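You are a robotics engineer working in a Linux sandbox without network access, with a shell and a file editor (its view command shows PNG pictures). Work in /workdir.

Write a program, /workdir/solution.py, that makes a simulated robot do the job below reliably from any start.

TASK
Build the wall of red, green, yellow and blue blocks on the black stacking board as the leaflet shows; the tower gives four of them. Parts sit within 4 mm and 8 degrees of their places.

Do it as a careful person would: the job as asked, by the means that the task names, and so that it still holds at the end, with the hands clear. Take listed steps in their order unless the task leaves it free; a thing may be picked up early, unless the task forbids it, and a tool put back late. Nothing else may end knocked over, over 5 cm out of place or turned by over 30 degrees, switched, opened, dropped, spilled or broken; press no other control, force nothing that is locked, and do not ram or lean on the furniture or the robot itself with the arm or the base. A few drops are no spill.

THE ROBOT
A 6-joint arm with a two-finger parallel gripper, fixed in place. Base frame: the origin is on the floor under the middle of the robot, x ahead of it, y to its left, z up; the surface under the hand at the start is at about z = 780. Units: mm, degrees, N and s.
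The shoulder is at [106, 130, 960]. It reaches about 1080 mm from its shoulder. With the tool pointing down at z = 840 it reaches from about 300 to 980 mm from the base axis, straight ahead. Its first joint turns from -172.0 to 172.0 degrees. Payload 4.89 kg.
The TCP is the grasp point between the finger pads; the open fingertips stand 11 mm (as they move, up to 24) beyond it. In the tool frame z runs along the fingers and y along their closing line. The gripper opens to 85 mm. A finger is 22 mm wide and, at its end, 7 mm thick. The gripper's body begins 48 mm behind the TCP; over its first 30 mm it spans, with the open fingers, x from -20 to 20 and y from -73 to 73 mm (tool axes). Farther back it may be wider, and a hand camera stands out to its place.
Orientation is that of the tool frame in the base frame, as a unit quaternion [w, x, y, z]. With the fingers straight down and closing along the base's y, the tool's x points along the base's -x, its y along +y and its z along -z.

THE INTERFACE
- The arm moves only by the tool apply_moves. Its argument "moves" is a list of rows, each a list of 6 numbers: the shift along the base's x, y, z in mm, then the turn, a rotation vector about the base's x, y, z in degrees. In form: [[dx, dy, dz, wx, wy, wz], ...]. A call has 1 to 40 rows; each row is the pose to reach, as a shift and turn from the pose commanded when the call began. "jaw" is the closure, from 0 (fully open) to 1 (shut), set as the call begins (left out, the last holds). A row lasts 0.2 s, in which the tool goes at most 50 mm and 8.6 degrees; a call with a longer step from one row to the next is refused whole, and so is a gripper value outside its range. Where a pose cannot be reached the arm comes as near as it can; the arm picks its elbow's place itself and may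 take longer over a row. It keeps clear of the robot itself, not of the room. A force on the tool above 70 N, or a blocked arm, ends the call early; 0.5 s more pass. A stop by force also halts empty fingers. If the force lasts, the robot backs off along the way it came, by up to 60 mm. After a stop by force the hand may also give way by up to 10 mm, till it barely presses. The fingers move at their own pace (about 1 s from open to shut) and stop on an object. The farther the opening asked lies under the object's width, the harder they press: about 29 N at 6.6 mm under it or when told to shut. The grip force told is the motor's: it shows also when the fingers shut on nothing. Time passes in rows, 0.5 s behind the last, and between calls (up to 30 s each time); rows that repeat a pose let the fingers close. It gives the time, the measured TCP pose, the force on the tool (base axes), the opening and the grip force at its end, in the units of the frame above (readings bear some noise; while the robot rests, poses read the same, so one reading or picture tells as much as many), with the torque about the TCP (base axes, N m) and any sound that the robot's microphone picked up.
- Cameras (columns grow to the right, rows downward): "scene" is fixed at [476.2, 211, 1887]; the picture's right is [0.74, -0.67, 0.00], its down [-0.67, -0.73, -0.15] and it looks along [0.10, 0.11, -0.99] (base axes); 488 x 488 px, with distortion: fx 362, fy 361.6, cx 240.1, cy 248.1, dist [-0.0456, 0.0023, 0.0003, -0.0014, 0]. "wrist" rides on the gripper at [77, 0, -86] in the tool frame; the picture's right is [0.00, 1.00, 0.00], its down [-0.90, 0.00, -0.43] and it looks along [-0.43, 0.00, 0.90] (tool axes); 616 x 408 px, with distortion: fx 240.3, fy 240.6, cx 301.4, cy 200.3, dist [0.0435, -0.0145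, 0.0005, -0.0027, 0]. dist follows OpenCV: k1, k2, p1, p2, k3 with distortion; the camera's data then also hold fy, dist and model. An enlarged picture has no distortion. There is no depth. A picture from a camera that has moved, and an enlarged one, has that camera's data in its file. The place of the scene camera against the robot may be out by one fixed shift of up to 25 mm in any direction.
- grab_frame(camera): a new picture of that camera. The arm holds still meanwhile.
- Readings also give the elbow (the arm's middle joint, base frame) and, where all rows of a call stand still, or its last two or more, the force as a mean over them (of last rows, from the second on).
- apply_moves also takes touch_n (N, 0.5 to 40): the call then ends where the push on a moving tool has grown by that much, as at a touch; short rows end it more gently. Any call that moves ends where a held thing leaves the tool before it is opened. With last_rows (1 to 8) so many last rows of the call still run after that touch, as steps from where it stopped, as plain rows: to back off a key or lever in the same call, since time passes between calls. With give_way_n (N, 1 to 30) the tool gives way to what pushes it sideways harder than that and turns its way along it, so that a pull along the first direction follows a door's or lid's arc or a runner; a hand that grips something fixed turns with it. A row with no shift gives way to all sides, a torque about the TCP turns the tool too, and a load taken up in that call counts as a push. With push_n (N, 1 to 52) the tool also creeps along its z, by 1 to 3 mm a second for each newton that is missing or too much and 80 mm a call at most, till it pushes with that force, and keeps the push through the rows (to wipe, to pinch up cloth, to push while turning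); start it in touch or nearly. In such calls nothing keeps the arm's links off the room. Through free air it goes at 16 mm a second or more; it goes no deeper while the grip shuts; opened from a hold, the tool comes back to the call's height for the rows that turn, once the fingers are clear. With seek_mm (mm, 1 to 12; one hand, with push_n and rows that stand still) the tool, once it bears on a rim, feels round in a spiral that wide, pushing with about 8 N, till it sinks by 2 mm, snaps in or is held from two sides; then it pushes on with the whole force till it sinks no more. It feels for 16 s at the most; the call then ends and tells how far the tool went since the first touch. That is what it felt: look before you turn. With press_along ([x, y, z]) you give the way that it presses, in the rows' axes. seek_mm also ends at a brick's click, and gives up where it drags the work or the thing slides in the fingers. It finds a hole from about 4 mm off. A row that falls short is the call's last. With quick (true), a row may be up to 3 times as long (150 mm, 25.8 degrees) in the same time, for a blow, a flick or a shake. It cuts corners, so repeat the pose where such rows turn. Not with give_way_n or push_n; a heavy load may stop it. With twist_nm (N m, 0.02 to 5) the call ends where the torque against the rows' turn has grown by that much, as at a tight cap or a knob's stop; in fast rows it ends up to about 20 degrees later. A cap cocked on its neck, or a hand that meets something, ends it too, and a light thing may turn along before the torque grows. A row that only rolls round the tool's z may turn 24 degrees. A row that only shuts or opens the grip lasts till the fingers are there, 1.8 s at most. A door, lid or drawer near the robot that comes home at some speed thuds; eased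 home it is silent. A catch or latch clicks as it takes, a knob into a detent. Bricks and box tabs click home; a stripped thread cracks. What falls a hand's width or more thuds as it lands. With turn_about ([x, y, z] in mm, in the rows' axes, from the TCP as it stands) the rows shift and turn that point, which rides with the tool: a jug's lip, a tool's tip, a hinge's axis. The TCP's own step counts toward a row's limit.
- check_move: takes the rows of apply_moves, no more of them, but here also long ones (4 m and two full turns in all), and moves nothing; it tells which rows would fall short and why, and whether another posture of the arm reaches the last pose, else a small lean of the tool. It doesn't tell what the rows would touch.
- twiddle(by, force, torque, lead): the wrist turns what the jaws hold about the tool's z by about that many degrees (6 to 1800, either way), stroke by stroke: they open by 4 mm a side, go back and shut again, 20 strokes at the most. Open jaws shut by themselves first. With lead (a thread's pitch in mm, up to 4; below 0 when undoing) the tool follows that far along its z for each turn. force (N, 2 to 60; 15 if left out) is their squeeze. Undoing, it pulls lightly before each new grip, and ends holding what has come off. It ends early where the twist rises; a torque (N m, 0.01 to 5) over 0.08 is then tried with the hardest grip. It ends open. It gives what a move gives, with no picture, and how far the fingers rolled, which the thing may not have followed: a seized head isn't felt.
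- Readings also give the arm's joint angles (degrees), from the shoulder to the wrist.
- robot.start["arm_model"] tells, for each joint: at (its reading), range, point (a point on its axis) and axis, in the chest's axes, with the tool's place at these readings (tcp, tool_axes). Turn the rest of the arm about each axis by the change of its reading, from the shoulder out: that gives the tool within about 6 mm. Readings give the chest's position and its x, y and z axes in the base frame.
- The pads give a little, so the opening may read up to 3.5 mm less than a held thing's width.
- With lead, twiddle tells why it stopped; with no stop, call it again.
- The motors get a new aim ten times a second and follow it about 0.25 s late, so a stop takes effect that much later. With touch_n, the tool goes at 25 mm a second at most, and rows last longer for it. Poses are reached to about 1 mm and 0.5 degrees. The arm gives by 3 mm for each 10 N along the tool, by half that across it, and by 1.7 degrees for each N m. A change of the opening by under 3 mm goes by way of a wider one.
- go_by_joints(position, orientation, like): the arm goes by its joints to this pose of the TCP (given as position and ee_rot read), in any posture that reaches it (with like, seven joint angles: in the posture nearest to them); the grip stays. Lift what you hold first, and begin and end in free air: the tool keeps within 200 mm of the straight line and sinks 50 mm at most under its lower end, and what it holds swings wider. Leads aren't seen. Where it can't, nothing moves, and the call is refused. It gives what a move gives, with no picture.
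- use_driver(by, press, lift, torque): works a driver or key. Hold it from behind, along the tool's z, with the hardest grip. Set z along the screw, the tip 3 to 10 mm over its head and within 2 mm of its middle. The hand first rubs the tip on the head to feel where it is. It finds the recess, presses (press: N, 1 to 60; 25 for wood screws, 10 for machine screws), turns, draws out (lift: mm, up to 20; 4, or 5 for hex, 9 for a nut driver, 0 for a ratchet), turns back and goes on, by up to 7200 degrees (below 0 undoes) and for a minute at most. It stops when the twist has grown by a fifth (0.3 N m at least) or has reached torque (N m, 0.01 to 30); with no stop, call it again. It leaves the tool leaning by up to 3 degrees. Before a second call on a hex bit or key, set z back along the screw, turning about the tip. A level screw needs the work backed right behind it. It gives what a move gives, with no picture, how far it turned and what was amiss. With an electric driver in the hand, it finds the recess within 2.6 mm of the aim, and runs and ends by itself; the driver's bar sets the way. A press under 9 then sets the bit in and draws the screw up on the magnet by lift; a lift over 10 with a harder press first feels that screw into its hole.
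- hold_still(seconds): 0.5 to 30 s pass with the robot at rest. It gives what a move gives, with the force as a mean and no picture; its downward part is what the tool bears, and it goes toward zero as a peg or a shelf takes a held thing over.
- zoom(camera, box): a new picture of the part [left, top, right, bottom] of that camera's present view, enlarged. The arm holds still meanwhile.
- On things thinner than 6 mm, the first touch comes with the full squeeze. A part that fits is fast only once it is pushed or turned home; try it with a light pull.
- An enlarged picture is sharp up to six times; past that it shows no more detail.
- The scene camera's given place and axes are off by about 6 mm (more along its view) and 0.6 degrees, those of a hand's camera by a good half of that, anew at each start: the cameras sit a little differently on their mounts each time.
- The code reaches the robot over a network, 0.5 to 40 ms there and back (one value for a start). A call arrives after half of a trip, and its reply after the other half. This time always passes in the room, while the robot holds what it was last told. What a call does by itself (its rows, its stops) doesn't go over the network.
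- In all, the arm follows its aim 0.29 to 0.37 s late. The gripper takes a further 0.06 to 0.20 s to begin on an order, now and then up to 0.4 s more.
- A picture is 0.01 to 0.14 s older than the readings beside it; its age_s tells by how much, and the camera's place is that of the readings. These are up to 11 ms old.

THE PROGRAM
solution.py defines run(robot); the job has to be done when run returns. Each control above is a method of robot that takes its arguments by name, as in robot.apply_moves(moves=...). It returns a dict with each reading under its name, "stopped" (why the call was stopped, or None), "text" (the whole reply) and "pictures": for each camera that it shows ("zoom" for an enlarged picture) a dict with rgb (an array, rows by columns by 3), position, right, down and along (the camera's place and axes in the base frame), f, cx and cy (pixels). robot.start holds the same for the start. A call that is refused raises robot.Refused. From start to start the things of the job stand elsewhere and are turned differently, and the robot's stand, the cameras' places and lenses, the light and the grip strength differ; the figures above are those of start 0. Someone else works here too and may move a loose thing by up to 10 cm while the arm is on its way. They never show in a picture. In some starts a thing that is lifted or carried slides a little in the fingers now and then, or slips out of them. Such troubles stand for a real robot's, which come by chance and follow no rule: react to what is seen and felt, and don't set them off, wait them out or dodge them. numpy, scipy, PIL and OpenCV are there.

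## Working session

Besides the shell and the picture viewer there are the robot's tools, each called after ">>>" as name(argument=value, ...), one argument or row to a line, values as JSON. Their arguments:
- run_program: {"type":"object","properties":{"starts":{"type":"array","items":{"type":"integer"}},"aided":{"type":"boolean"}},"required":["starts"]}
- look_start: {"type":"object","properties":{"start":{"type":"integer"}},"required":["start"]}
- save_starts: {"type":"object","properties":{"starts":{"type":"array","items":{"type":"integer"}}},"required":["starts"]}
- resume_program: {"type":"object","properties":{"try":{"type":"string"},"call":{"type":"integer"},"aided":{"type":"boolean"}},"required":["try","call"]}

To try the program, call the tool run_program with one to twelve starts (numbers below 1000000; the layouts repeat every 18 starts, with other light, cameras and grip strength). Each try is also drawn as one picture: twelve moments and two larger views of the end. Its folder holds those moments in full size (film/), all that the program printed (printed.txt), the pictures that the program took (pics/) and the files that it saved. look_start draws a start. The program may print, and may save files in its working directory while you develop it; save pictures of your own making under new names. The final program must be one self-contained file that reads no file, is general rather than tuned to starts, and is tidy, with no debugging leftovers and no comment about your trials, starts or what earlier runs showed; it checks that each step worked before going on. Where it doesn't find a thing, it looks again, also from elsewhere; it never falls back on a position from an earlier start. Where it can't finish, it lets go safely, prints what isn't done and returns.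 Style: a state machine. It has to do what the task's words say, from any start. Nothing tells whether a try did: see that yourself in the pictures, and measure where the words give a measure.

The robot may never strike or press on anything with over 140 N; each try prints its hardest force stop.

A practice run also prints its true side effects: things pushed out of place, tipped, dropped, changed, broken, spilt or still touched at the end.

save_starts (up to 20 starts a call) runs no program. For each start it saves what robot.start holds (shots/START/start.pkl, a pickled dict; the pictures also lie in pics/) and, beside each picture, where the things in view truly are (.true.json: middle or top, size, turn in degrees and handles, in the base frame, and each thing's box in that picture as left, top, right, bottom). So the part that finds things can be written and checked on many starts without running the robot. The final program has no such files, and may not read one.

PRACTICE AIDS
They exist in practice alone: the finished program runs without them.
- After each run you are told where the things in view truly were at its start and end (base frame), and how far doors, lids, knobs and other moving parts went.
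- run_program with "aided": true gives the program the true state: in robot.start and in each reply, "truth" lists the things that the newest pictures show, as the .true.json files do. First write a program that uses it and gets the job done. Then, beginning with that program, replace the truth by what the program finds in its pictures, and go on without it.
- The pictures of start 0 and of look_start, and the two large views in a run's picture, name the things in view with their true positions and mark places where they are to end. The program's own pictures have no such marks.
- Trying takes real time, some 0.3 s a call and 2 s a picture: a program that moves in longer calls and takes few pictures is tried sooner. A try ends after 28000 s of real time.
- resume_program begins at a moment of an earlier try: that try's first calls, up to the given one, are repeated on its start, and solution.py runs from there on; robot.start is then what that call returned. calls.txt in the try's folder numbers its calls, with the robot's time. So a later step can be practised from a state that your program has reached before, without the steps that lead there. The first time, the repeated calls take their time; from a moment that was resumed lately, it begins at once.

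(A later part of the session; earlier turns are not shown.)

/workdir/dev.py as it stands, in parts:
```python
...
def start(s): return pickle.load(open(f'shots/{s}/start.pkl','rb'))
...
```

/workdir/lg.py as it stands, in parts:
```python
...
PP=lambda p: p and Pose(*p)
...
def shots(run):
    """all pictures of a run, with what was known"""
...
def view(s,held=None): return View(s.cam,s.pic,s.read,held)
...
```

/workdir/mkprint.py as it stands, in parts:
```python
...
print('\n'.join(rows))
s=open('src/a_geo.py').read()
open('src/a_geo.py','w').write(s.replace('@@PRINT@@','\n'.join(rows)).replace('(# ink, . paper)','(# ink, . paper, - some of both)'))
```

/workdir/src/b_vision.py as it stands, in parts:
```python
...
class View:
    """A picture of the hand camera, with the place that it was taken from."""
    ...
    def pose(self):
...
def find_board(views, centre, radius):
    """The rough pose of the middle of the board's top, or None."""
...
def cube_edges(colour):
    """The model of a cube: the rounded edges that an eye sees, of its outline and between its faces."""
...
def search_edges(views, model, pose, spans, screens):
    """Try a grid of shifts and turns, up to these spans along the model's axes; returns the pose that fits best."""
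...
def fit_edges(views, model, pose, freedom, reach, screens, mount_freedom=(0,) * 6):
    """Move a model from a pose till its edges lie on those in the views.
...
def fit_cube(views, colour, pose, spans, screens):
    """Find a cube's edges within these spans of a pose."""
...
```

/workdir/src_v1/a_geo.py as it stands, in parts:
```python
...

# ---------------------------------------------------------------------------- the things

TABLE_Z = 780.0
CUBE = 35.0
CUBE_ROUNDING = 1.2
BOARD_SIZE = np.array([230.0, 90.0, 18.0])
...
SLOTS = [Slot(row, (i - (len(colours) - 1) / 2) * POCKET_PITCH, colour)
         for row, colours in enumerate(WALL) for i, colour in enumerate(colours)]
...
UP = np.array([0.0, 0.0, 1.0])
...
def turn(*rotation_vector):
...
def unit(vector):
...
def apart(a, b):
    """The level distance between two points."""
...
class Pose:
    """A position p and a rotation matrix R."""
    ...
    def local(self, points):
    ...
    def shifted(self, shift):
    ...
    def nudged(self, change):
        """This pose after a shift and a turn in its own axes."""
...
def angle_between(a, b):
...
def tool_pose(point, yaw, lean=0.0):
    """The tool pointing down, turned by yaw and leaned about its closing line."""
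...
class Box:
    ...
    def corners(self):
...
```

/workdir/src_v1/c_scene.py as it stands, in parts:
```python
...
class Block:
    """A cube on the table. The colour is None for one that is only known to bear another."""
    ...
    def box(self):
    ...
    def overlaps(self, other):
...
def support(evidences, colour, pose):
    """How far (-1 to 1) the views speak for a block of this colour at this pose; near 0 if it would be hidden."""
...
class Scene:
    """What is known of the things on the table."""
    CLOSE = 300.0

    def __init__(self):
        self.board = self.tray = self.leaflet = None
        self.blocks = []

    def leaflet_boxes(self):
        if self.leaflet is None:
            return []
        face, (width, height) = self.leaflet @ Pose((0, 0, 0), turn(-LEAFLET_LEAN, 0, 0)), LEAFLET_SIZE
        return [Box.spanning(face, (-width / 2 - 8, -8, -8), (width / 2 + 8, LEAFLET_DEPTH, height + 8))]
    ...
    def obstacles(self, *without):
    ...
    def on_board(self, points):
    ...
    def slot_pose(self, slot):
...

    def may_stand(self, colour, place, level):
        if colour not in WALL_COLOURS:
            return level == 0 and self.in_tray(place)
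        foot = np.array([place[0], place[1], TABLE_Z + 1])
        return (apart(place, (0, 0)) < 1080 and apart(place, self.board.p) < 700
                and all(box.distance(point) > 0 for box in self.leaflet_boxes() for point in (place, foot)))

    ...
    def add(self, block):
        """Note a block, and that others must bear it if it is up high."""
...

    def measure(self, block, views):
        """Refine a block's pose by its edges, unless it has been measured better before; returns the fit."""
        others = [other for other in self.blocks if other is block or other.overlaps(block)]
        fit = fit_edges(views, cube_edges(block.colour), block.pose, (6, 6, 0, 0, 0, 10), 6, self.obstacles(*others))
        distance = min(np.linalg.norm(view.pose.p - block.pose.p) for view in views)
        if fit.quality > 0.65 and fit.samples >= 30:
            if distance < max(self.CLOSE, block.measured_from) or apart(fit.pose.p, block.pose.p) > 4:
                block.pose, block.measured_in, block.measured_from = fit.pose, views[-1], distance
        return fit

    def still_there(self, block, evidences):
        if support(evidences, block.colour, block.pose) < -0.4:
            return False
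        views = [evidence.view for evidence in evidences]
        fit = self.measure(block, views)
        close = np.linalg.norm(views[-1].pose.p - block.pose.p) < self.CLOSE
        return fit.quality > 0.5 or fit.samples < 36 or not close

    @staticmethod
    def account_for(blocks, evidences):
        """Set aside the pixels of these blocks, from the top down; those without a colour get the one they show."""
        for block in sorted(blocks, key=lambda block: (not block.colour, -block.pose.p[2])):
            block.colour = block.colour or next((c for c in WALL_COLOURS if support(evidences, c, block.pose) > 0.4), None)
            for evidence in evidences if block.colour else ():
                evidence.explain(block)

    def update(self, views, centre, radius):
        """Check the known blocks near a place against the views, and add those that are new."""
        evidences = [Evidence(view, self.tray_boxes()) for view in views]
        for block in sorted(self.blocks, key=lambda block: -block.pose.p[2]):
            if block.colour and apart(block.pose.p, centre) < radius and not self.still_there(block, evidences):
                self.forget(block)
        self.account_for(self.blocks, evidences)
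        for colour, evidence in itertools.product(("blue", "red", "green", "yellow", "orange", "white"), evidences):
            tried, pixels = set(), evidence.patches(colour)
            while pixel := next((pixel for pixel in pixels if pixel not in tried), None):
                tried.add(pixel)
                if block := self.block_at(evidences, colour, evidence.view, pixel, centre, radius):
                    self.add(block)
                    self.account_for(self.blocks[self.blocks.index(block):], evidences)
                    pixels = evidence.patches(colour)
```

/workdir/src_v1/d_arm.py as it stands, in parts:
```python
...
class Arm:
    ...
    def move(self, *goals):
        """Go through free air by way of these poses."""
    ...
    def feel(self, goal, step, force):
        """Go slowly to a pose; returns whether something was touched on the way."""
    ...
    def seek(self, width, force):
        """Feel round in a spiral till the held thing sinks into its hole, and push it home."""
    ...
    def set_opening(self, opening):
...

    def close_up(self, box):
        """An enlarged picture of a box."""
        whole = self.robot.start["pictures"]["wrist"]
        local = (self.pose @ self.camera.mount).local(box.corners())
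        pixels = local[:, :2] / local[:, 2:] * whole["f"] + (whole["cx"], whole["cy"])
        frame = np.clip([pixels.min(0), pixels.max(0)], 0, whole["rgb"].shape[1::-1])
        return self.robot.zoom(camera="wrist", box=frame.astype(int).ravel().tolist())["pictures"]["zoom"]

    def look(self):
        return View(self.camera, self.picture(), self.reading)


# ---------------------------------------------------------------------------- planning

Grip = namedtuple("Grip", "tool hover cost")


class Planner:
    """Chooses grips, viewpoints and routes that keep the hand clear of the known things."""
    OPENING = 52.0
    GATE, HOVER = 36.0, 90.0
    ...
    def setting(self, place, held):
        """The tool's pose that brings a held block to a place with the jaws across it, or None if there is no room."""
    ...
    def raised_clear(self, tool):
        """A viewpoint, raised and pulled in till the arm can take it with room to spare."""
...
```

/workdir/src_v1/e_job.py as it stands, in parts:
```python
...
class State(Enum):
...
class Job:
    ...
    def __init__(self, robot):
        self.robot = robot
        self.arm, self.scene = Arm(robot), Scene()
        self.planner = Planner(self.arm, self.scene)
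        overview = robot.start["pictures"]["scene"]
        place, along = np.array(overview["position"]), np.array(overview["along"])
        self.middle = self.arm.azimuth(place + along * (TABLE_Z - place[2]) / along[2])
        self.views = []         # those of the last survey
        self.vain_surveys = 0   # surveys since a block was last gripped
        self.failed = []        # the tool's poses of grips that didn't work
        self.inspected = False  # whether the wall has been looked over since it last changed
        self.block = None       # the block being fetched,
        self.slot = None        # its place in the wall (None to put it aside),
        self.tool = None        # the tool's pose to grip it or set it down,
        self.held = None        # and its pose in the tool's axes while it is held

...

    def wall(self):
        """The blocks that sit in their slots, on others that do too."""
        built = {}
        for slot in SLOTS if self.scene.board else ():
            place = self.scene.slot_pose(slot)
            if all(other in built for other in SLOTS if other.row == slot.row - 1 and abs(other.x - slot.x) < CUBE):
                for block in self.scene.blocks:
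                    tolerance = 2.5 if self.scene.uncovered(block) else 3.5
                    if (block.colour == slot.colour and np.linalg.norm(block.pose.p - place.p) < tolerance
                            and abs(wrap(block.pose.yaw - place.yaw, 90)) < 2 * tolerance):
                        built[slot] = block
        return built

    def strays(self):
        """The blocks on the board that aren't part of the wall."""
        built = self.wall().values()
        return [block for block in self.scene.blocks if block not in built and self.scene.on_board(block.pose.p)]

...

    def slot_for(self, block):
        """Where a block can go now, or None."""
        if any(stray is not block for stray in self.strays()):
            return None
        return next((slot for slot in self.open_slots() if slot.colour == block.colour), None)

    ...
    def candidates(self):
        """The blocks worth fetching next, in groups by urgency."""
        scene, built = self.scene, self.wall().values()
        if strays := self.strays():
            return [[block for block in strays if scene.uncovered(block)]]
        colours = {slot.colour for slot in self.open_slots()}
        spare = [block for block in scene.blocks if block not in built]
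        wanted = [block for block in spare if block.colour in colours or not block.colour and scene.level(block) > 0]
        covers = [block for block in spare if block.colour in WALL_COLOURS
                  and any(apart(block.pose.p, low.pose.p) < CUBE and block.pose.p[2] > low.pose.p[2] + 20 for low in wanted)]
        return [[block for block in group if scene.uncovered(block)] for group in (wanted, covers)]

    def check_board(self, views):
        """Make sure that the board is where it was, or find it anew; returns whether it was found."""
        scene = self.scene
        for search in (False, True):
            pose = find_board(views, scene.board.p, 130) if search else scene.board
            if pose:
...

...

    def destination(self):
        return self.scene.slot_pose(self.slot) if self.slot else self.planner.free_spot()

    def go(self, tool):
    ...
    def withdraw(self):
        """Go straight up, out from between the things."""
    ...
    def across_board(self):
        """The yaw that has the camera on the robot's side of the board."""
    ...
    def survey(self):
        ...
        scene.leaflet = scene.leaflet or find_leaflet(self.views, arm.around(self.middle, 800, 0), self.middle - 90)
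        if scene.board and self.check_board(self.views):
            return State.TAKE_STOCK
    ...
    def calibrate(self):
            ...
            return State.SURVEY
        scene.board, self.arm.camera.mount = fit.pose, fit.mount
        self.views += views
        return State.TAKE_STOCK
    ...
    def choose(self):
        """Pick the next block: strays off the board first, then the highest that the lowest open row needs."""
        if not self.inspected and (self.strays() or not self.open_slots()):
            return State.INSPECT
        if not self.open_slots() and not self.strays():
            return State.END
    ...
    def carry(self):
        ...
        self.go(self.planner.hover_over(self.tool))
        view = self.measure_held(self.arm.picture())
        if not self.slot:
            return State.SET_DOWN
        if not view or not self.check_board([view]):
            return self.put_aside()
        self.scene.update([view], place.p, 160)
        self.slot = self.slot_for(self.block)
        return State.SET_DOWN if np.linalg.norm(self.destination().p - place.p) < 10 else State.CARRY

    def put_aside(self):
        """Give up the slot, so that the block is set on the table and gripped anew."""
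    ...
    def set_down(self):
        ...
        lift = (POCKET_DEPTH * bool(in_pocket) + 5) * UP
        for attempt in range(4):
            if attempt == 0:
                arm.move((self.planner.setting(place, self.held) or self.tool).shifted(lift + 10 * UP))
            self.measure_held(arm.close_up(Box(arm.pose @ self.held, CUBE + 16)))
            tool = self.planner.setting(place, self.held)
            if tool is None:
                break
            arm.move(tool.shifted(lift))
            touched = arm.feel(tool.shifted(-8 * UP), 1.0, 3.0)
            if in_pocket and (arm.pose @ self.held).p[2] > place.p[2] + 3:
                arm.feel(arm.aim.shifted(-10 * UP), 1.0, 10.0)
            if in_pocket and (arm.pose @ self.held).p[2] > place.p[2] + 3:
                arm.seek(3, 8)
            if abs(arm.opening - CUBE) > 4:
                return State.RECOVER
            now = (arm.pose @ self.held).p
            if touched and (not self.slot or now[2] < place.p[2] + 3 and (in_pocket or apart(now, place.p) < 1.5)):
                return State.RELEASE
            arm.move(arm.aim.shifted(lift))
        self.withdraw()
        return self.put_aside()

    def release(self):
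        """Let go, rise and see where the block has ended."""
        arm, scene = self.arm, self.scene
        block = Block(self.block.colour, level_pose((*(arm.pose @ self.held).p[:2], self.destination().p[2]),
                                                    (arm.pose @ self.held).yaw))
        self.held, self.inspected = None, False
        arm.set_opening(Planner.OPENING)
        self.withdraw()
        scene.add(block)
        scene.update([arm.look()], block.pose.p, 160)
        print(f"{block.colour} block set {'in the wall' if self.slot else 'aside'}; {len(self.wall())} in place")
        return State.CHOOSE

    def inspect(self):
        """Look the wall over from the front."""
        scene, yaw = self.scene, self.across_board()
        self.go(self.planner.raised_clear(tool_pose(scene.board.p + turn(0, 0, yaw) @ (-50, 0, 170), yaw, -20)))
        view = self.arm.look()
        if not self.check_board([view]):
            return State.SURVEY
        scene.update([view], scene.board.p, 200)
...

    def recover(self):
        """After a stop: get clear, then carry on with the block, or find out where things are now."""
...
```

View /workdir/tmp/a.png

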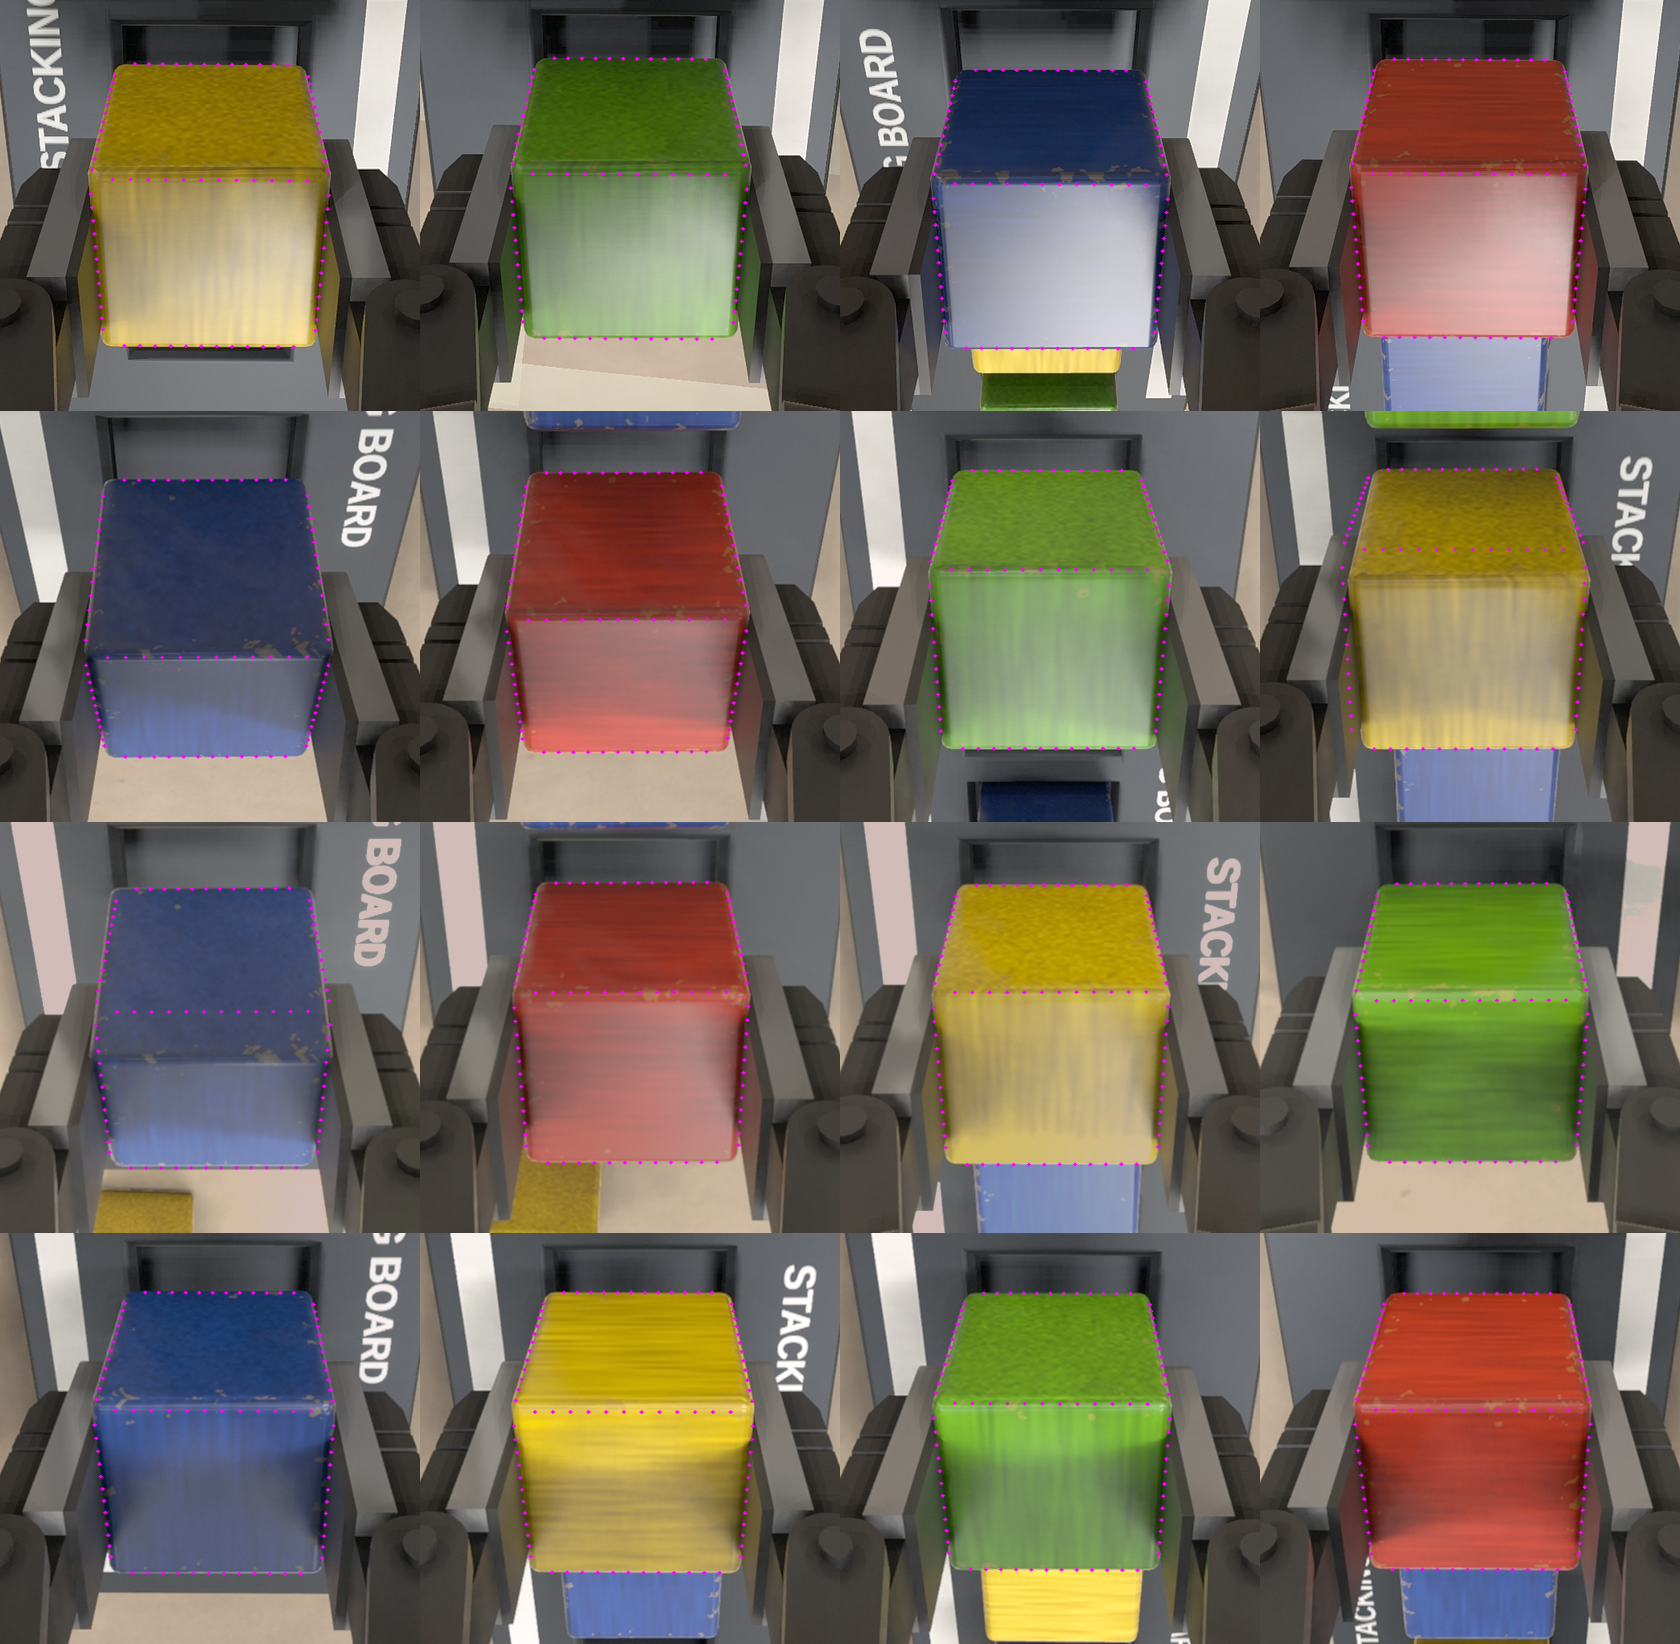

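```bash
cd /workdir && cat > t14.py <<'E'
# true pose of the held block in the tool, over each carry
from lg import *
for run in sys.argv[1:]:
    S=shots(run); print(run); line=[]; n=0
    for s in S:
        if s.state in('carry','set_down'):
            v=view(s); c=s.info['colour']; h=PP(s.info['held'])
            T=[t for t in s.truth if t['name'].startswith(c) and np.linalg.norm(np.array(t['centre'])-v.tool.p)<55]
            if not line: line=['%-6s grip %s |'%(c,h.p[[0,2]])]
            if T: line.append('%s%s'%(v.tool.local(np.array(T[0]['centre'],float))[[0,2]], {k:T[0][k] for k in T[0] if k not in('name','centre','size','yaw','box','handles','top')} or ''))
        elif line:
            n+=1
            if n<13: print('  ',*line)
            line=[]
print(T)
E
python3 t14.py 009_start2 009_start3 009_start8 009_start12 | cut -c1-200
```

```text
009_start2
   yellow grip [-0.  16.7] | [ 1.3 17.2]{'tilt': 0, 'foot_top_z': [879.0, 914.0]} [ 1.2 17. ]{'tilt': 2, 'foot_top_z': [814.0, 850.0]}
   green  grip [-0.3 16.6] | [-0.4 17. ]{'tilt': 1, 'foot_top_z': [879.0, 914.0]} [ 0.2 17. ]{'tilt': 2, 'foot_top_z': [814.0, 851.0]}
   blue   grip [-0.1 16.5] | [ 0.5 16.4]{'tilt': 0, 'foot_top_z': [879.0, 915.0]} [ 0.1 16.7]{'tilt': 13, 'foot_top_z': [810.0, 852.0]}
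   red    grip [ 0.7 16.8] | [ 1.  16.8]{'tilt': 0, 'foot_top_z': [880.0, 915.0]} [ 0.8 16.9]{'tilt': 1, 'foot_top_z': [813.0, 849.0]}
   yellow grip [ 0.1 29.2] | [ 0.4 28.9]{'tilt': 1, 'foot_top_z': [915.0, 951.0]} [ 0.3 29.4]{'tilt': 1, 'foot_top_z': [842.0, 878.0]}
   green  grip [ 0.9 18.9] | [ 2.  18.5]{'tilt': 0, 'foot_top_z': [913.0, 948.0]} [ 1.9 18.8]{'tilt': 6, 'foot_top_z': [838.0, 876.0]}
   red    grip [-0.6 16.6] | [-0.5 16.8]{'tilt': 0, 'foot_top_z': [915.0, 950.0]} [-0.3 17. ]{'tilt': 3, 'foot_top_z': [841.0, 878.0]}
   red    grip [-0.1 17.4] | [ 0.7 17.4]{'tilt': 0, 'foot_top_z': [949.0, 985.0]} [ 0.4 17.4]{'tilt': 4, 'foot_top_z': [869.0, 907.0]} [ 0.5 17.8]{'tilt': 2, 'foot_top_z': [796.0, 832.0]}
   red    grip [-0.2 16.5] | [ 0.6 16.7]{'tilt': 0, 'foot_top_z': [950.0, 985.0]} [ 0.8 16.5]{'tilt': 2, 'foot_top_z': [871.0, 907.0]} [ 0.5 16.3]{'tilt': 1, 'foot_top_z': [797.0, 833.0]}
   red    grip [-1.  16.9] | [-0.8 16.9]{'tilt': 0, 'foot_top_z': [949.0, 984.0]} [-0.3 17. ]{'tilt': 2, 'foot_top_z': [876.0, 912.0]}
   red    grip [-0.8 16.9] | [-0.9 16.6]{'tilt': 0, 'foot_top_z': [870.0, 905.0]} [-0.4 17.6]{'tilt': 2, 'foot_top_z': [796.0, 833.0]}
   green  grip [ 0.8 16.9] | [ 0.9 16.5]{'tilt': 0, 'foot_top_z': [870.0, 905.0]} [ 0.3 16.5]{'tilt': 2, 'foot_top_z': [795.0, 832.0]}
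009_start3
   blue   grip [ 2.2 19.4] | [ 1.9 19.8]{'tilt': 1, 'foot_top_z': [882.0, 917.0]} [ 1.8 19.5]{'tilt': 5, 'foot_top_z': [813.0, 851.0]}
   red    grip [ 0.7 18.4] | [ 1.5 17.8]{'tilt': 0, 'foot_top_z': [879.0, 914.0]} [ 1.6 18. ]{'tilt': 4, 'foot_top_z': [814.0, 851.0]}
   green  grip [ 1.4 17.2] | [ 1.8 20.3]{'tilt': 1, 'foot_top_z': [876.0, 912.0]} [ 1.7 19.9]{'tilt': 1, 'foot_top_z': [815.0, 850.0]}
   yellow grip [-0.1 16.5] | [ 0.4 16.7]{'tilt': 0, 'foot_top_z': [879.0, 915.0]} [ 0.4 16.1]{'tilt': 1, 'foot_top_z': [812.0, 847.0]}
   red    grip [ 0.2 18.4] | [ 0.5 18.5]{'tilt': 0, 'foot_top_z': [914.0, 950.0]} [ 0.5 18.7]{'tilt': 4, 'foot_top_z': [869.0, 906.0]} [-0.1 18.2]{'tilt': 4, 'foot_top_z': [793.0, 830.0]}
   red    grip [ 1.  19.9] | [ 2.1 22.2]{'tilt': 1, 'foot_top_z': [912.0, 948.0]} [ 2.3 21.7]{'tilt': 2, 'foot_top_z': [870.0, 906.0]} [ 2.8 22. ]{'tilt': 1, 'foot_top_z': [795.0, 831.0]}
   red    grip [ 0.  17.3] | [ 0.2 17.4]{'tilt': 0, 'foot_top_z': [914.0, 949.0]} [-0.2 17.4]{'tilt': 1, 'foot_top_z': [840.0, 876.0]}
   yellow grip [ 0.4 16.7] | [ 0.6 16.6]{'tilt': 0, 'foot_top_z': [913.0, 948.0]} [ 0.5 16.6]{'tilt': 1, 'foot_top_z': [869.0, 904.0]} [ 1.3 19.1]{'tilt': 1, 'foot_top_z': [793.0, 829.0]}
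   yellow grip [ 1.2 16.9] | [ 1.8 16.5]{'tilt': 0, 'foot_top_z': [914.0, 949.0]} [ 2.  16.9]{'tilt': 0, 'foot_top_z': [842.0, 878.0]}
   yellow grip [ 0.4 16.2] | [ 1.6 16.8]{'tilt': 0, 'foot_top_z': [869.0, 904.0]} [ 1.1 15.8]{'tilt': 0, 'foot_top_z': [795.0, 830.0]}
   blue   grip [ 0.5 17.3] | [-3.2 25.5]{'tilt': 0, 'foot_top_z': [871.0, 907.0]} [-2.5 25.3]{'tilt': 0, 'foot_top_z': [815.0, 851.0]}
   yellow grip [-0.2 17.6] | [ 0.  17.9]{'tilt': 0, 'foot_top_z': [917.0, 952.0]} [ 1.  17.7]{'tilt': 1, 'foot_top_z': [871.0, 907.0]} [ 0.2 18. ]{'tilt': 1, 'foot_top_z': [796.0, 832.0]}
009_start8
   blue   grip [ 2.5 19.5] | [ 2.8 19.6]{'tilt': 0, 'foot_top_z': [879.0, 914.0]} [ 3.  19.4]{'tilt': 11, 'foot_top_z': [813.0, 854.0]}
   red    grip [-0.6 17.2] | [-1.8 21. ]{'tilt': 1, 'foot_top_z': [876.0, 911.0]} [-1.7 20.3]{'tilt': 2, 'foot_top_z': [814.0, 850.0]}
   yellow grip [ 0.2 17.2] | [ 0.7 17.3]{'tilt': 0, 'foot_top_z': [880.0, 915.0]} [ 0.2 17.1]{'tilt': 0, 'foot_top_z': [814.0, 849.0]}
   green  grip [-0.6 16.4] | [-0.7 17. ]{'tilt': 0, 'foot_top_z': [880.0, 915.0]} [-0.9 16.8]{'tilt': 0, 'foot_top_z': [814.0, 849.0]}
   red    grip [-0.2 17.9] | [ 0.5 21.1]{'tilt': 1, 'foot_top_z': [913.0, 948.0]} [ 0.2 20.5]{'tilt': 1, 'foot_top_z': [842.0, 878.0]}
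   green  grip [ 0.1 17.2] | [ 0.9 17.7]{'tilt': 0, 'foot_top_z': [915.0, 950.0]} [ 0.6 17.2]{'tilt': 2, 'foot_top_z': [840.0, 876.0]}
   yellow grip [-0.7 17.3] | [-0.5 20.9]{'tilt': 1, 'foot_top_z': [912.0, 948.0]} [-1.6 20.7]{'tilt': 1, 'foot_top_z': [842.0, 878.0]}
   red    grip [-0.2 17.4] | [-0.2 18.2]{'tilt': 0, 'foot_top_z': [949.0, 984.0]} [-0.2 17.9]{'tilt': 4, 'foot_top_z': [874.0, 912.0]}
   blue   grip [ 0.4 17.9] | [ 0.3 17.5]{'tilt': 0, 'foot_top_z': [950.0, 985.0]} [ 0.2 22.7]{'tilt': 4, 'foot_top_z': [865.0, 903.0]} [ 0.1 22.7]{'tilt': 4, 'foot_top_z': [790.0, 828.0]}
   blue   grip [ 0.3 16.8] | [-0.5 21. ]{'tilt': 0, 'foot_top_z': [946.0, 982.0]} [ 0.1 20.9]{'tilt': 0, 'foot_top_z': [877.0, 913.0]}
009_start12
   blue   grip [ 0.1 17.3] | [ 0.2 16.6]{'tilt': 0, 'foot_top_z': [880.0, 915.0]} [ 0.3 17.1]{'tilt': 2, 'foot_top_z': [815.0, 851.0]}
   yellow grip [ 0.3 16.3] | [ 0.6 16.5]{'tilt': 0, 'foot_top_z': [879.0, 914.0]} [ 0.7 16.6]{'tilt': 0, 'foot_top_z': [814.0, 849.0]}
   green  grip [-0.1 16. ] | [ 0.5 18.5]{'tilt': 1, 'foot_top_z': [878.0, 913.0]} [-0.3 19. ]{'tilt': 1, 'foot_top_z': [812.0, 847.0]}
   blue   grip [ 0.  17.3] | [-1.  17.4]{'tilt': 0, 'foot_top_z': [869.0, 904.0]} [-0.2 17.8]{'tilt': 5, 'foot_top_z': [794.0, 832.0]}
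   red    grip [ 0.1 16.7] | [-0.1 17.5]{'tilt': 1, 'foot_top_z': [879.0, 914.0]} [ 0.4 16.8]{'tilt': 1, 'foot_top_z': [813.0, 849.0]}
   yellow grip [ 0.5 17.4] | [ 0.7 16.7]{'tilt': 0, 'foot_top_z': [915.0, 950.0]} [ 0.3 17.7]{'tilt': 0, 'foot_top_z': [840.0, 875.0]}
   green  grip [ 2.3 19.2] | [ 3.  18.9]{'tilt': 0, 'foot_top_z': [914.0, 949.0]} [ 3.8 22.8]{'tilt': 0, 'foot_top_z': [867.0, 903.0]} [ 3.6 22.5]{'tilt': 1, 'foot_top_z': [796.0, 831.0]}
   yellow grip [-0.7 16.8] | [-1.2 17.2]{'tilt': 0, 'foot_top_z': [870.0, 905.0]} [-0.7 16.7]{'tilt': 1, 'foot_top_z': [795.0, 830.0]}
   yellow grip [-0.1 17.3] | [-0.4 17.7]{'tilt': 0, 'foot_top_z': [914.0, 949.0]} [-0.1 17.1]{'tilt': 1, 'foot_top_z': [841.0, 876.0]}
   green  grip [-0.5 17.8] | [-0.2 20.6]{'tilt': 1, 'foot_top_z': [911.0, 947.0]} [ 0.1 20.2]{'tilt': 1, 'foot_top_z': [840.0, 875.0]}
   red    grip [ 0.9 17.7] | [ 0.4 21.6]{'tilt': 1, 'foot_top_z': [911.0, 947.0]} [ 0.9 21.4]{'tilt': 1, 'foot_top_z': [840.0, 876.0]}
   blue   grip [ 0.4 15.6] | [ 0.3 15.8]{'tilt': 0, 'foot_top_z': [950.0, 985.0]} [ 0.8 15.9]{'tilt': 3, 'foot_top_z': [875.0, 912.0]}
[{'name': 'red wooden block', 'centre': [575.0, 356.0, 894.0], 'size': [35.0, 35.0, 35.0], 'yaw': -138.0, 'tilt': 1, 'foot_top_z': [876.0, 912.0]}]
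```

```bash
cd /workdir && cat > t15.py <<'E'
from lg import *
rng=np.random.default_rng(0)
D={}
for run in sys.argv[1:]:
    S=shots(run); D[run]=[]; h0=None
    for s in S:
        if s.state not in('carry','set_down'): h0=None; continue
        c=s.info['colour']; h0=h0 or PP(s.info['held']); v=view(s)
        T=[t for t in s.truth if t['name'].startswith(c) and np.linalg.norm(np.array(t['centre'])-v.tool.p)<55]
        if T and len(D[run])<30: D[run].append((s.zoom,c,v,Pose(T[0]['centre'],(v.tool@h0).R)))
def sub(c,keep):
    def m(view,eye):
        for e in cube_edges(c)(view,eye):
            kind='inner' if e.feature is None else 'cross' if abs(e.tangent[1])>.5 else 'top' if abs(e.tangent[0])>.5 else 'vert'
            if kind in keep: yield e
    return m
for r in (1.2,1.8):
  solution.CUBE_ROUNDING=r
  for keep in (('cross',),('cross','vert'),('cross','vert','top'),('cross','vert','top','inner')):
    for zoom in (0,1):
        out=[]
        for run in D:
            R=[]
            for z,c,v,t in D[run]:
                if z!=zoom: continue
                g=t.nudged(rng.uniform(-1,1,6)*[2,0,3,0,0,0]); m=sub(c,keep)
                f=fit_edges([v],m,search_edges([v],m,g,(5,0,8,0,0,0),None),(2,.5,2,0,0,0),1.5,None)
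                sight=t.local(v.pose.p); sight=-unit(sight*[1,0,1]); e=t.local(f.pose.p)
                R.append([e@sight,e[0]-e[2]*sight[0]/sight[2],f.quality])
            R=np.array(R); out.append('d%4.1f±%.1f x%4.1f±%.1f q%.2f'%(R[:,0].mean(),R[:,0].std(),R[:,1].mean(),R[:,1].std(),R[:,2].min()))
        print(r,'%-22s'%'+'.join(keep),zoom,' | '.join(out))
E
python3 t15.py 009_start2 009_start3 009_start8 009_start12 | cut -c1-200
```

```text
1.2 cross                  0 d 1.8±0.9 x 0.5±0.4 q0.79 | d 1.1±0.5 x 1.2±0.4 q1.00 | d 1.8±0.9 x 0.2±0.5 q1.00 | d 1.1±0.8 x 0.6±0.3 q1.00
1.2 cross                  1 d 1.5±0.3 x 0.9±0.3 q1.00 | d 1.4±0.4 x 1.4±0.5 q1.00 | d 1.1±0.3 x 0.2±0.5 q0.96 | d 1.2±0.4 x 0.9±0.2 q0.96
1.2 cross+vert             0 d 2.2±0.5 x 0.5±0.4 q0.92 | d 1.4±0.6 x 1.3±0.5 q0.94 | d 1.8±1.0 x 0.2±0.5 q0.98 | d 1.1±0.8 x 0.6±0.3 q0.96
1.2 cross+vert             1 d 1.8±0.3 x 0.9±0.3 q0.85 | d 1.5±0.4 x 1.4±0.5 q0.90 | d 1.0±0.6 x 0.2±0.5 q0.88 | d 1.2±0.5 x 0.9±0.2 q0.85
1.2 cross+vert+top         0 d 2.5±0.5 x 0.5±0.4 q0.74 | d 1.5±0.7 x 1.3±0.5 q0.75 | d 2.0±1.2 x 0.2±0.5 q0.81 | d 1.2±0.9 x 0.6±0.3 q0.83
1.2 cross+vert+top         1 d 1.8±0.3 x 0.9±0.3 q0.82 | d 1.4±0.4 x 1.4±0.5 q0.82 | d 1.0±0.5 x 0.2±0.5 q0.82 | d 1.2±0.5 x 0.9±0.2 q0.86
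1.2 cross+vert+top+inner   0 d 2.5±0.7 x 0.8±0.4 q0.64 | d 1.5±0.8 x 1.3±0.5 q0.70 | d 1.9±1.2 x 0.2±0.5 q0.85 | d 1.3±0.9 x 0.6±0.3 q0.86
1.2 cross+vert+top+inner   1 d 1.9±0.4 x 1.0±0.3 q0.69 | d 1.4±0.4 x 1.5±0.5 q0.74 | d 1.0±0.5 x 0.2±0.5 q0.85 | d 1.2±0.5 x 0.9±0.3 q0.86
1.8 cross                  0 d 0.7±0.6 x 0.5±0.4 q0.83 | d-0.1±0.5 x 1.2±0.4 q0.96 | d 0.4±0.8 x 0.2±0.5 q1.00 | d-0.1±0.8 x 0.6±0.3 q1.00
1.8 cross                  1 d 0.2±0.4 x 0.9±0.3 q1.00 | d 0.2±0.3 x 1.4±0.4 q1.00 | d-0.2±0.3 x 0.2±0.5 q0.96 | d-0.0±0.4 x 0.9±0.2 q0.96
1.8 cross+vert             0 d 1.0±0.4 x 0.6±0.4 q0.88 | d 0.3±0.6 x 1.3±0.4 q0.94 | d 0.6±1.0 x 0.2±0.5 q0.98 | d 0.1±0.8 x 0.6±0.3 q0.96
1.8 cross+vert             1 d 0.7±0.3 x 0.9±0.3 q0.88 | d 0.4±0.4 x 1.5±0.5 q0.88 | d-0.2±0.5 x 0.2±0.5 q0.81 | d 0.2±0.5 x 1.0±0.2 q0.88
1.8 cross+vert+top         0 d 1.4±0.6 x 0.5±0.4 q0.75 | d 0.5±0.7 x 1.3±0.4 q0.78 | d 0.8±1.2 x 0.2±0.5 q0.79 | d 0.2±0.9 x 0.6±0.3 q0.82
1.8 cross+vert+top         1 d 0.7±0.4 x 0.9±0.3 q0.85 | d 0.4±0.5 x 1.5±0.5 q0.81 | d-0.1±0.5 x 0.2±0.5 q0.86 | d 0.2±0.5 x 1.0±0.2 q0.88
1.8 cross+vert+top+inner   0 d 1.5±0.8 x 0.8±0.4 q0.68 | d 0.5±0.8 x 1.3±0.5 q0.68 | d 0.8±1.3 x 0.2±0.5 q0.83 | d 0.3±0.9 x 0.6±0.3 q0.86
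1.8 cross+vert+top+inner   1 d 0.7±0.4 x 1.0±0.3 q0.81 | d 0.4±0.5 x 1.5±0.5 q0.73 | d-0.2±0.5 x 0.2±0.5 q0.86 | d 0.2±0.5 x 0.9±0.3 q0.82
```

```bash
cd /workdir
python3 - <<'E'
import re
def sub(f,a,b):
    s=open(f).read(); assert s.count(a)==1,(f,a,s.count(a)); open(f,'w').write(s.replace(a,b))
def between(f,a,b,new):
    s=open(f).read(); i=s.index(a); j=s.index(b,i); open(f,'w').write(s[:i]+new+s[j:])
sub('src/a_geo.py','CUBE_ROUNDING = 1.2','CUBE_ROUNDING = 1.8')
c='src/c_scene.py'
sub(c,'''        self.blocks = []

''','''        self.blocks = []
        self.wall = {}  # those of the blocks that sit in their slots

''')
sub(c,'''    def may_stand(self''','''    def move_board(self, pose):
        self.board = pose
        for slot, block in self.wall.items():
            block.pose = self.slot_pose(slot)

    def loose(self):
        return [block for block in self.blocks if block not in self.wall.values()]

    def strays(self):
        """The blocks on the board that aren't part of the wall."""
        return [block for block in self.loose() if self.on_board(block.pose.p)]

    def open_slots(self):
        """The empty slots of the lowest row that isn't complete."""
        empty = [slot for slot in SLOTS if slot not in self.wall]
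        return [slot for slot in empty if slot.row == empty[0].row]

    def sits(self, slot, view):
        """Whether a view has nothing against a slot's block being well in its place."""
        block = self.wall[slot]
        fit = fit_cube([view], slot.colour, block.pose, self.SPANS, self.obstacles(block))
        return fit.samples < 24 or (fit.quality > 0.6 and apart(fit.pose.p, block.pose.p) < 3
                                    and angle_between(fit.pose, block.pose) < 6)

    def check_wall(self, view):
        """Strike out of the wall the blocks that aren't in their places, and those that they bear."""
        for slot in SLOTS:
            bearers = [other for other in SLOTS if other.row == slot.row - 1 and abs(other.x - slot.x) < CUBE]
            if slot in self.wall and not (all(other in self.wall for other in bearers) and self.sits(slot, view)):
                print(f"the {slot.colour} block of row {slot.row + 1} has to be set anew")
                del self.wall[slot]

    def may_stand(self''')
sub(c,"    CLOSE = 300.0\n","    CLOSE = 300.0\n    SPANS = (6, 6, 0, 0, 0, 12)  # how far from its noted pose a block's edges are looked for\n")
between(c,'    def measure(self, block, views):','    @staticmethod\n    def account_for','''    def measure(self, block, views):
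        """Refine a block's pose by its edges, unless it has been measured better before; returns the fit."""
        others = [other for other in self.blocks if other is block or other.overlaps(block)]
        fit = fit_cube(views, block.colour, block.pose, self.SPANS, self.obstacles(*others))
        distance = min(np.linalg.norm(view.pose.p - block.pose.p) for view in views)
        if fit.quality > 0.72 and fit.samples >= 40:
            if distance < max(self.CLOSE, block.measured_from) or apart(fit.pose.p, block.pose.p) > 4:
                block.pose, block.measured_in, block.measured_from = fit.pose, views[-1], distance
        return fit

    def still_there(self, block, evidences):
        """Clear edges confirm a block; the want of its colour, or of its edges from close by, rules it out."""
        views = [evidence.view for evidence in evidences]
        fit = self.measure(block, views)
        if fit.quality > 0.8 and fit.samples >= 60:
            return True
        close = np.linalg.norm(views[-1].pose.p - block.pose.p) < self.CLOSE
        return (support(evidences, block.colour, block.pose) > -0.4
                and (fit.quality > 0.6 or fit.samples < 48 or not close))

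''')
sub(c,"for block in sorted(self.blocks, key=lambda block: -block.pose.p[2]):\n            if block.colour and apart","for block in sorted(self.loose(), key=lambda block: -block.pose.p[2]):\n            if block.colour and apart")
d='src/d_arm.py'
between(d,'    def close_up(self, box):','\n\n# ------','''    def look(self):
        return View(self.camera, self.picture(), self.reading)

    def close_up(self, box):
        """An enlarged view of a box."""
        whole = self.robot.start["pictures"]["wrist"]
        local = (self.pose @ self.camera.mount).local(box.corners())
        pixels = local[:, :2] / local[:, 2:] * whole["f"] + (whole["cx"], whole["cy"])
        frame = np.clip([pixels.min(0), pixels.max(0)], 0, whole["rgb"].shape[1::-1])
        reply = self.robot.zoom(camera="wrist", box=frame.astype(int).ravel().tolist())
        return View(self.camera, reply["pictures"]["zoom"], self.reading)
''')
e='src/e_job.py'
between(e,'    def wall(self):','    def slot_for','')
sub(e,"self.inspected = False  # whether the wall has been looked over since it last changed","self.doubt = False      # whether the wall has to be looked over before the work goes on")
sub(e,"for stray in self.strays()):","for stray in self.scene.strays()):")
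sub(e,"for slot in self.open_slots() if slot.colour == block.colour","for slot in self.scene.open_slots() if slot.colour == block.colour")
sub(e,'''        scene, built = self.scene, self.wall().values()
        if strays := self.strays():''','''        scene, spare = self.scene, self.scene.loose()
        if strays := scene.strays():''')
sub(e,'''        colours = {slot.colour for slot in self.open_slots()}
        spare = [block for block in scene.blocks if block not in built]
''','''        colours = {slot.colour for slot in scene.open_slots()}
''')
between(e,'    def check_board(self, views):','    def destination','''    def check_board(self, views, slack):
        """Make sure that the board is within the slack of where it was, or note its new place; False if it is lost."""
        scene = self.scene
        for search in (False, True):
            pose = find_board(views, scene.board.p, 130) if search else scene.board
            if pose:
                fit = fit_edges(views, board_edges, pose, (5, 5, 0, 0, 0, 2), 5, [block.box for block in scene.blocks])
                if fit.samples < 30 and not search:
                    return True
                if fit.quality > 0.65:
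                    if apart(fit.pose.p, scene.board.p) > slack or angle_between(fit.pose, scene.board) > slack:
                        scene.move_board(fit.pose)
                        self.doubt = True
                    return True
        return False

    def measure_held(self, view):
        """Measure how far the block has slid in the fingers; returns whether it could be made out."""
        fit = fit_cube([view], self.block.colour, view.tool @ self.held, (6, 1.5, 10, 0, 0, 0), None)
        if fit.quality > 0.55:
            self.held = Pose(view.tool.local(fit.pose.p) * (1, 0, 1), self.held.R)
        return fit.quality > 0.55

''')
sub(e,"if scene.board and self.check_board(self.views):","if scene.board and self.check_board(self.views, 4.0):")
sub(e,'''        scene.board, self.arm.camera.mount = fit.pose, fit.mount
''','''        scene.move_board(fit.pose)
        self.arm.camera.mount = fit.mount
''')
sub(e,'''        if not self.inspected and (self.strays() or not self.open_slots()):
            return State.INSPECT
        if not self.open_slots() and not self.strays():''','''        if self.doubt:
            return State.INSPECT
        if not self.scene.open_slots() and not self.scene.strays():''')
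sub(e,'''        view = self.measure_held(self.arm.picture())
        if not self.slot:
            return State.SET_DOWN
        if not view or not self.check_board([view]):
            return self.put_aside()
''','''        if not self.slot:
            return State.SET_DOWN
        picture = self.arm.picture()
        made_out = self.measure_held(View(self.arm.camera, picture, self.arm.reading))
        view = View(self.arm.camera, picture, self.arm.reading, self.held)
        if not made_out or not self.check_board([view], 2.0):
            return self.put_aside()
''')
between(e,'        for attempt in range(4):','    def recover(self):','''        arm.move((self.planner.setting(place, self.held) or self.tool).shifted(lift + 10 * UP))
        for attempt in range(4):
            self.measure_held(arm.close_up(Box(arm.pose @ self.held, CUBE + 16)))
            tool = self.planner.setting(place, self.held)
            if tool is None:
                break
            arm.move(tool.shifted(lift))
            touched = arm.feel(tool.shifted(-8 * UP), 1.0, 3.0)
            if in_pocket and self.too_high(place):
                arm.feel(arm.aim.shifted(-10 * UP), 1.0, 10.0)
            if in_pocket and self.too_high(place) and attempt > 0:
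                arm.seek(3, 8)
                self.doubt = True
            if abs(arm.opening - CUBE) > 4:
                return State.RECOVER
            centred = in_pocket or apart((arm.pose @ self.held).p, place.p) < 1.5
            if touched and (not self.slot or centred and not self.too_high(place)):
                return State.RELEASE
            arm.move(arm.aim.shifted(lift + 3 * UP))
        self.withdraw()
        return self.put_aside()

    def release(self):
        """Let go, rise and see where the block has ended."""
        arm, scene = self.arm, self.scene
        block, self.held = Block(self.block.colour, self.destination()), None
        arm.set_opening(Planner.OPENING)
        self.withdraw()
        scene.add(block)
        if self.slot:
            scene.wall[self.slot] = block
            row_done = all(slot in scene.wall for slot in SLOTS if slot.row == self.slot.row)
            self.doubt |= row_done or not scene.sits(self.slot, arm.close_up(Box(block.pose, CUBE + 24)))
        else:
            scene.update([arm.look()], block.pose.p, 160)
        print(f"{block.colour} block set {'in the wall' if self.slot else 'aside'}; {len(scene.wall)} in place")
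        return State.CHOOSE

    def inspect(self):
        """Look the wall over from the front."""
        scene, yaw = self.scene, self.across_board()
        self.go(self.planner.raised_clear(tool_pose(scene.board.p + turn(0, 0, yaw) @ (-50, 0, 170), yaw, -20)))
        view = self.arm.look()
        if not self.check_board([view], 0.0):
            return State.SURVEY
        if scene.wall:
            scene.check_wall(self.arm.close_up(Box(scene.board.shifted(45 * UP), np.array([210, 50, 115]))))
        scene.update([view], scene.board.p, 200)
        self.doubt = False
        return State.CHOOSE

''')
sub(e,'''    def destination(self):''','''    def too_high(self, place):
        return (self.arm.pose @ self.held).p[2] > place.p[2] + 3

    def destination(self):''')
sub(e,"self.held, self.inspected = None, False\n        if self.arm.aim","self.held, self.doubt = None, True\n        if self.arm.aim")
sub(e,'''        built = self.wall()
        missing = [f"{slot.colour} in row {slot.row + 1}" for slot in SLOTS if slot not in built]''','''        missing = [f"{slot.colour} in row {slot.row + 1}" for slot in SLOTS if slot not in self.scene.wall]''')
E
./build.sh && cat t4.py | head -60
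```

```text
from t1 import *
import pickle,os
def setup(s):
    T={t['name']:t for t in truth(s)}
    cam,V=views(s); b=T['stacking board']; tr=T['block tray']
    sc=Scene(); fn=f'tmp/setup{s}.pkl'
    if os.path.exists(fn): cam.mount,sc.board,sc.tray,sc.leaflet=pickle.load(open(fn,'rb'))
    else:
        sc.leaflet=find_leaflet(V[:2],[700,550],-50)
        bd=find_board(V[3:4],b['centre'],30)
        f=fit_edges(V[3:6],board_edges,bd,(20,20,3,0,0,5),10,mount_freedom=(4,4,4,.5,.5,.5)); cam.mount=f.mount; sc.board=f.pose
        sc.tray=find_tray(V[:2],tr['centre'],50)
        pickle.dump((cam.mount,sc.board,sc.tray,sc.leaflet),open(fn,'wb'))
    return sc,V
def report(s,sc,only=None):
    TB=[t for t in truth(s) if 'wooden block' in t['name']]; o=[]; used=set()
    for b in sc.blocks:
        d=[np.linalg.norm(b.pose.p-t['centre']) for t in TB]; i=int(np.argmin(d)); t=TB[i]
        ex='m%.0f'%b.measured_from
        if d[i]<15 and t['name'].split()[0]==(b.colour or 'plain'):
            used.add(i); e=abs(wrap(b.pose.yaw-t['yaw'],90))
            if only is not None and b.measured_in is only: o.append('%s%d %.1f/%.0f'%(b.colour[0],sc.level(b),d[i],e))
            elif only is None and b.colour and (d[i]>3 or e>8): o.append('%s%d %.1f/%.0f %s'%(b.colour[0],sc.level(b),d[i],e,ex))
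        elif b.colour or d[i]>15: o.append('FALSE %s %s %s'%(b.colour,np.round(b.pose.p),ex))
    o+=['MISS %s %s'%(t['name'][:6],t['centre']) for i,t in enumerate(TB) if i not in used]
    return '; '.join(o)
if __name__=='__main__':
  for s in (map(int,sys.argv[1:]) if sys.argv[1:] else range(18)):
    sc,V=setup(s); t0=time.time()
    sc.update(V[:3]+V[3:6],[600,400],900); t1=time.time()
    print(s,'%.1fs'%(t1-t0),report(s,sc))
```

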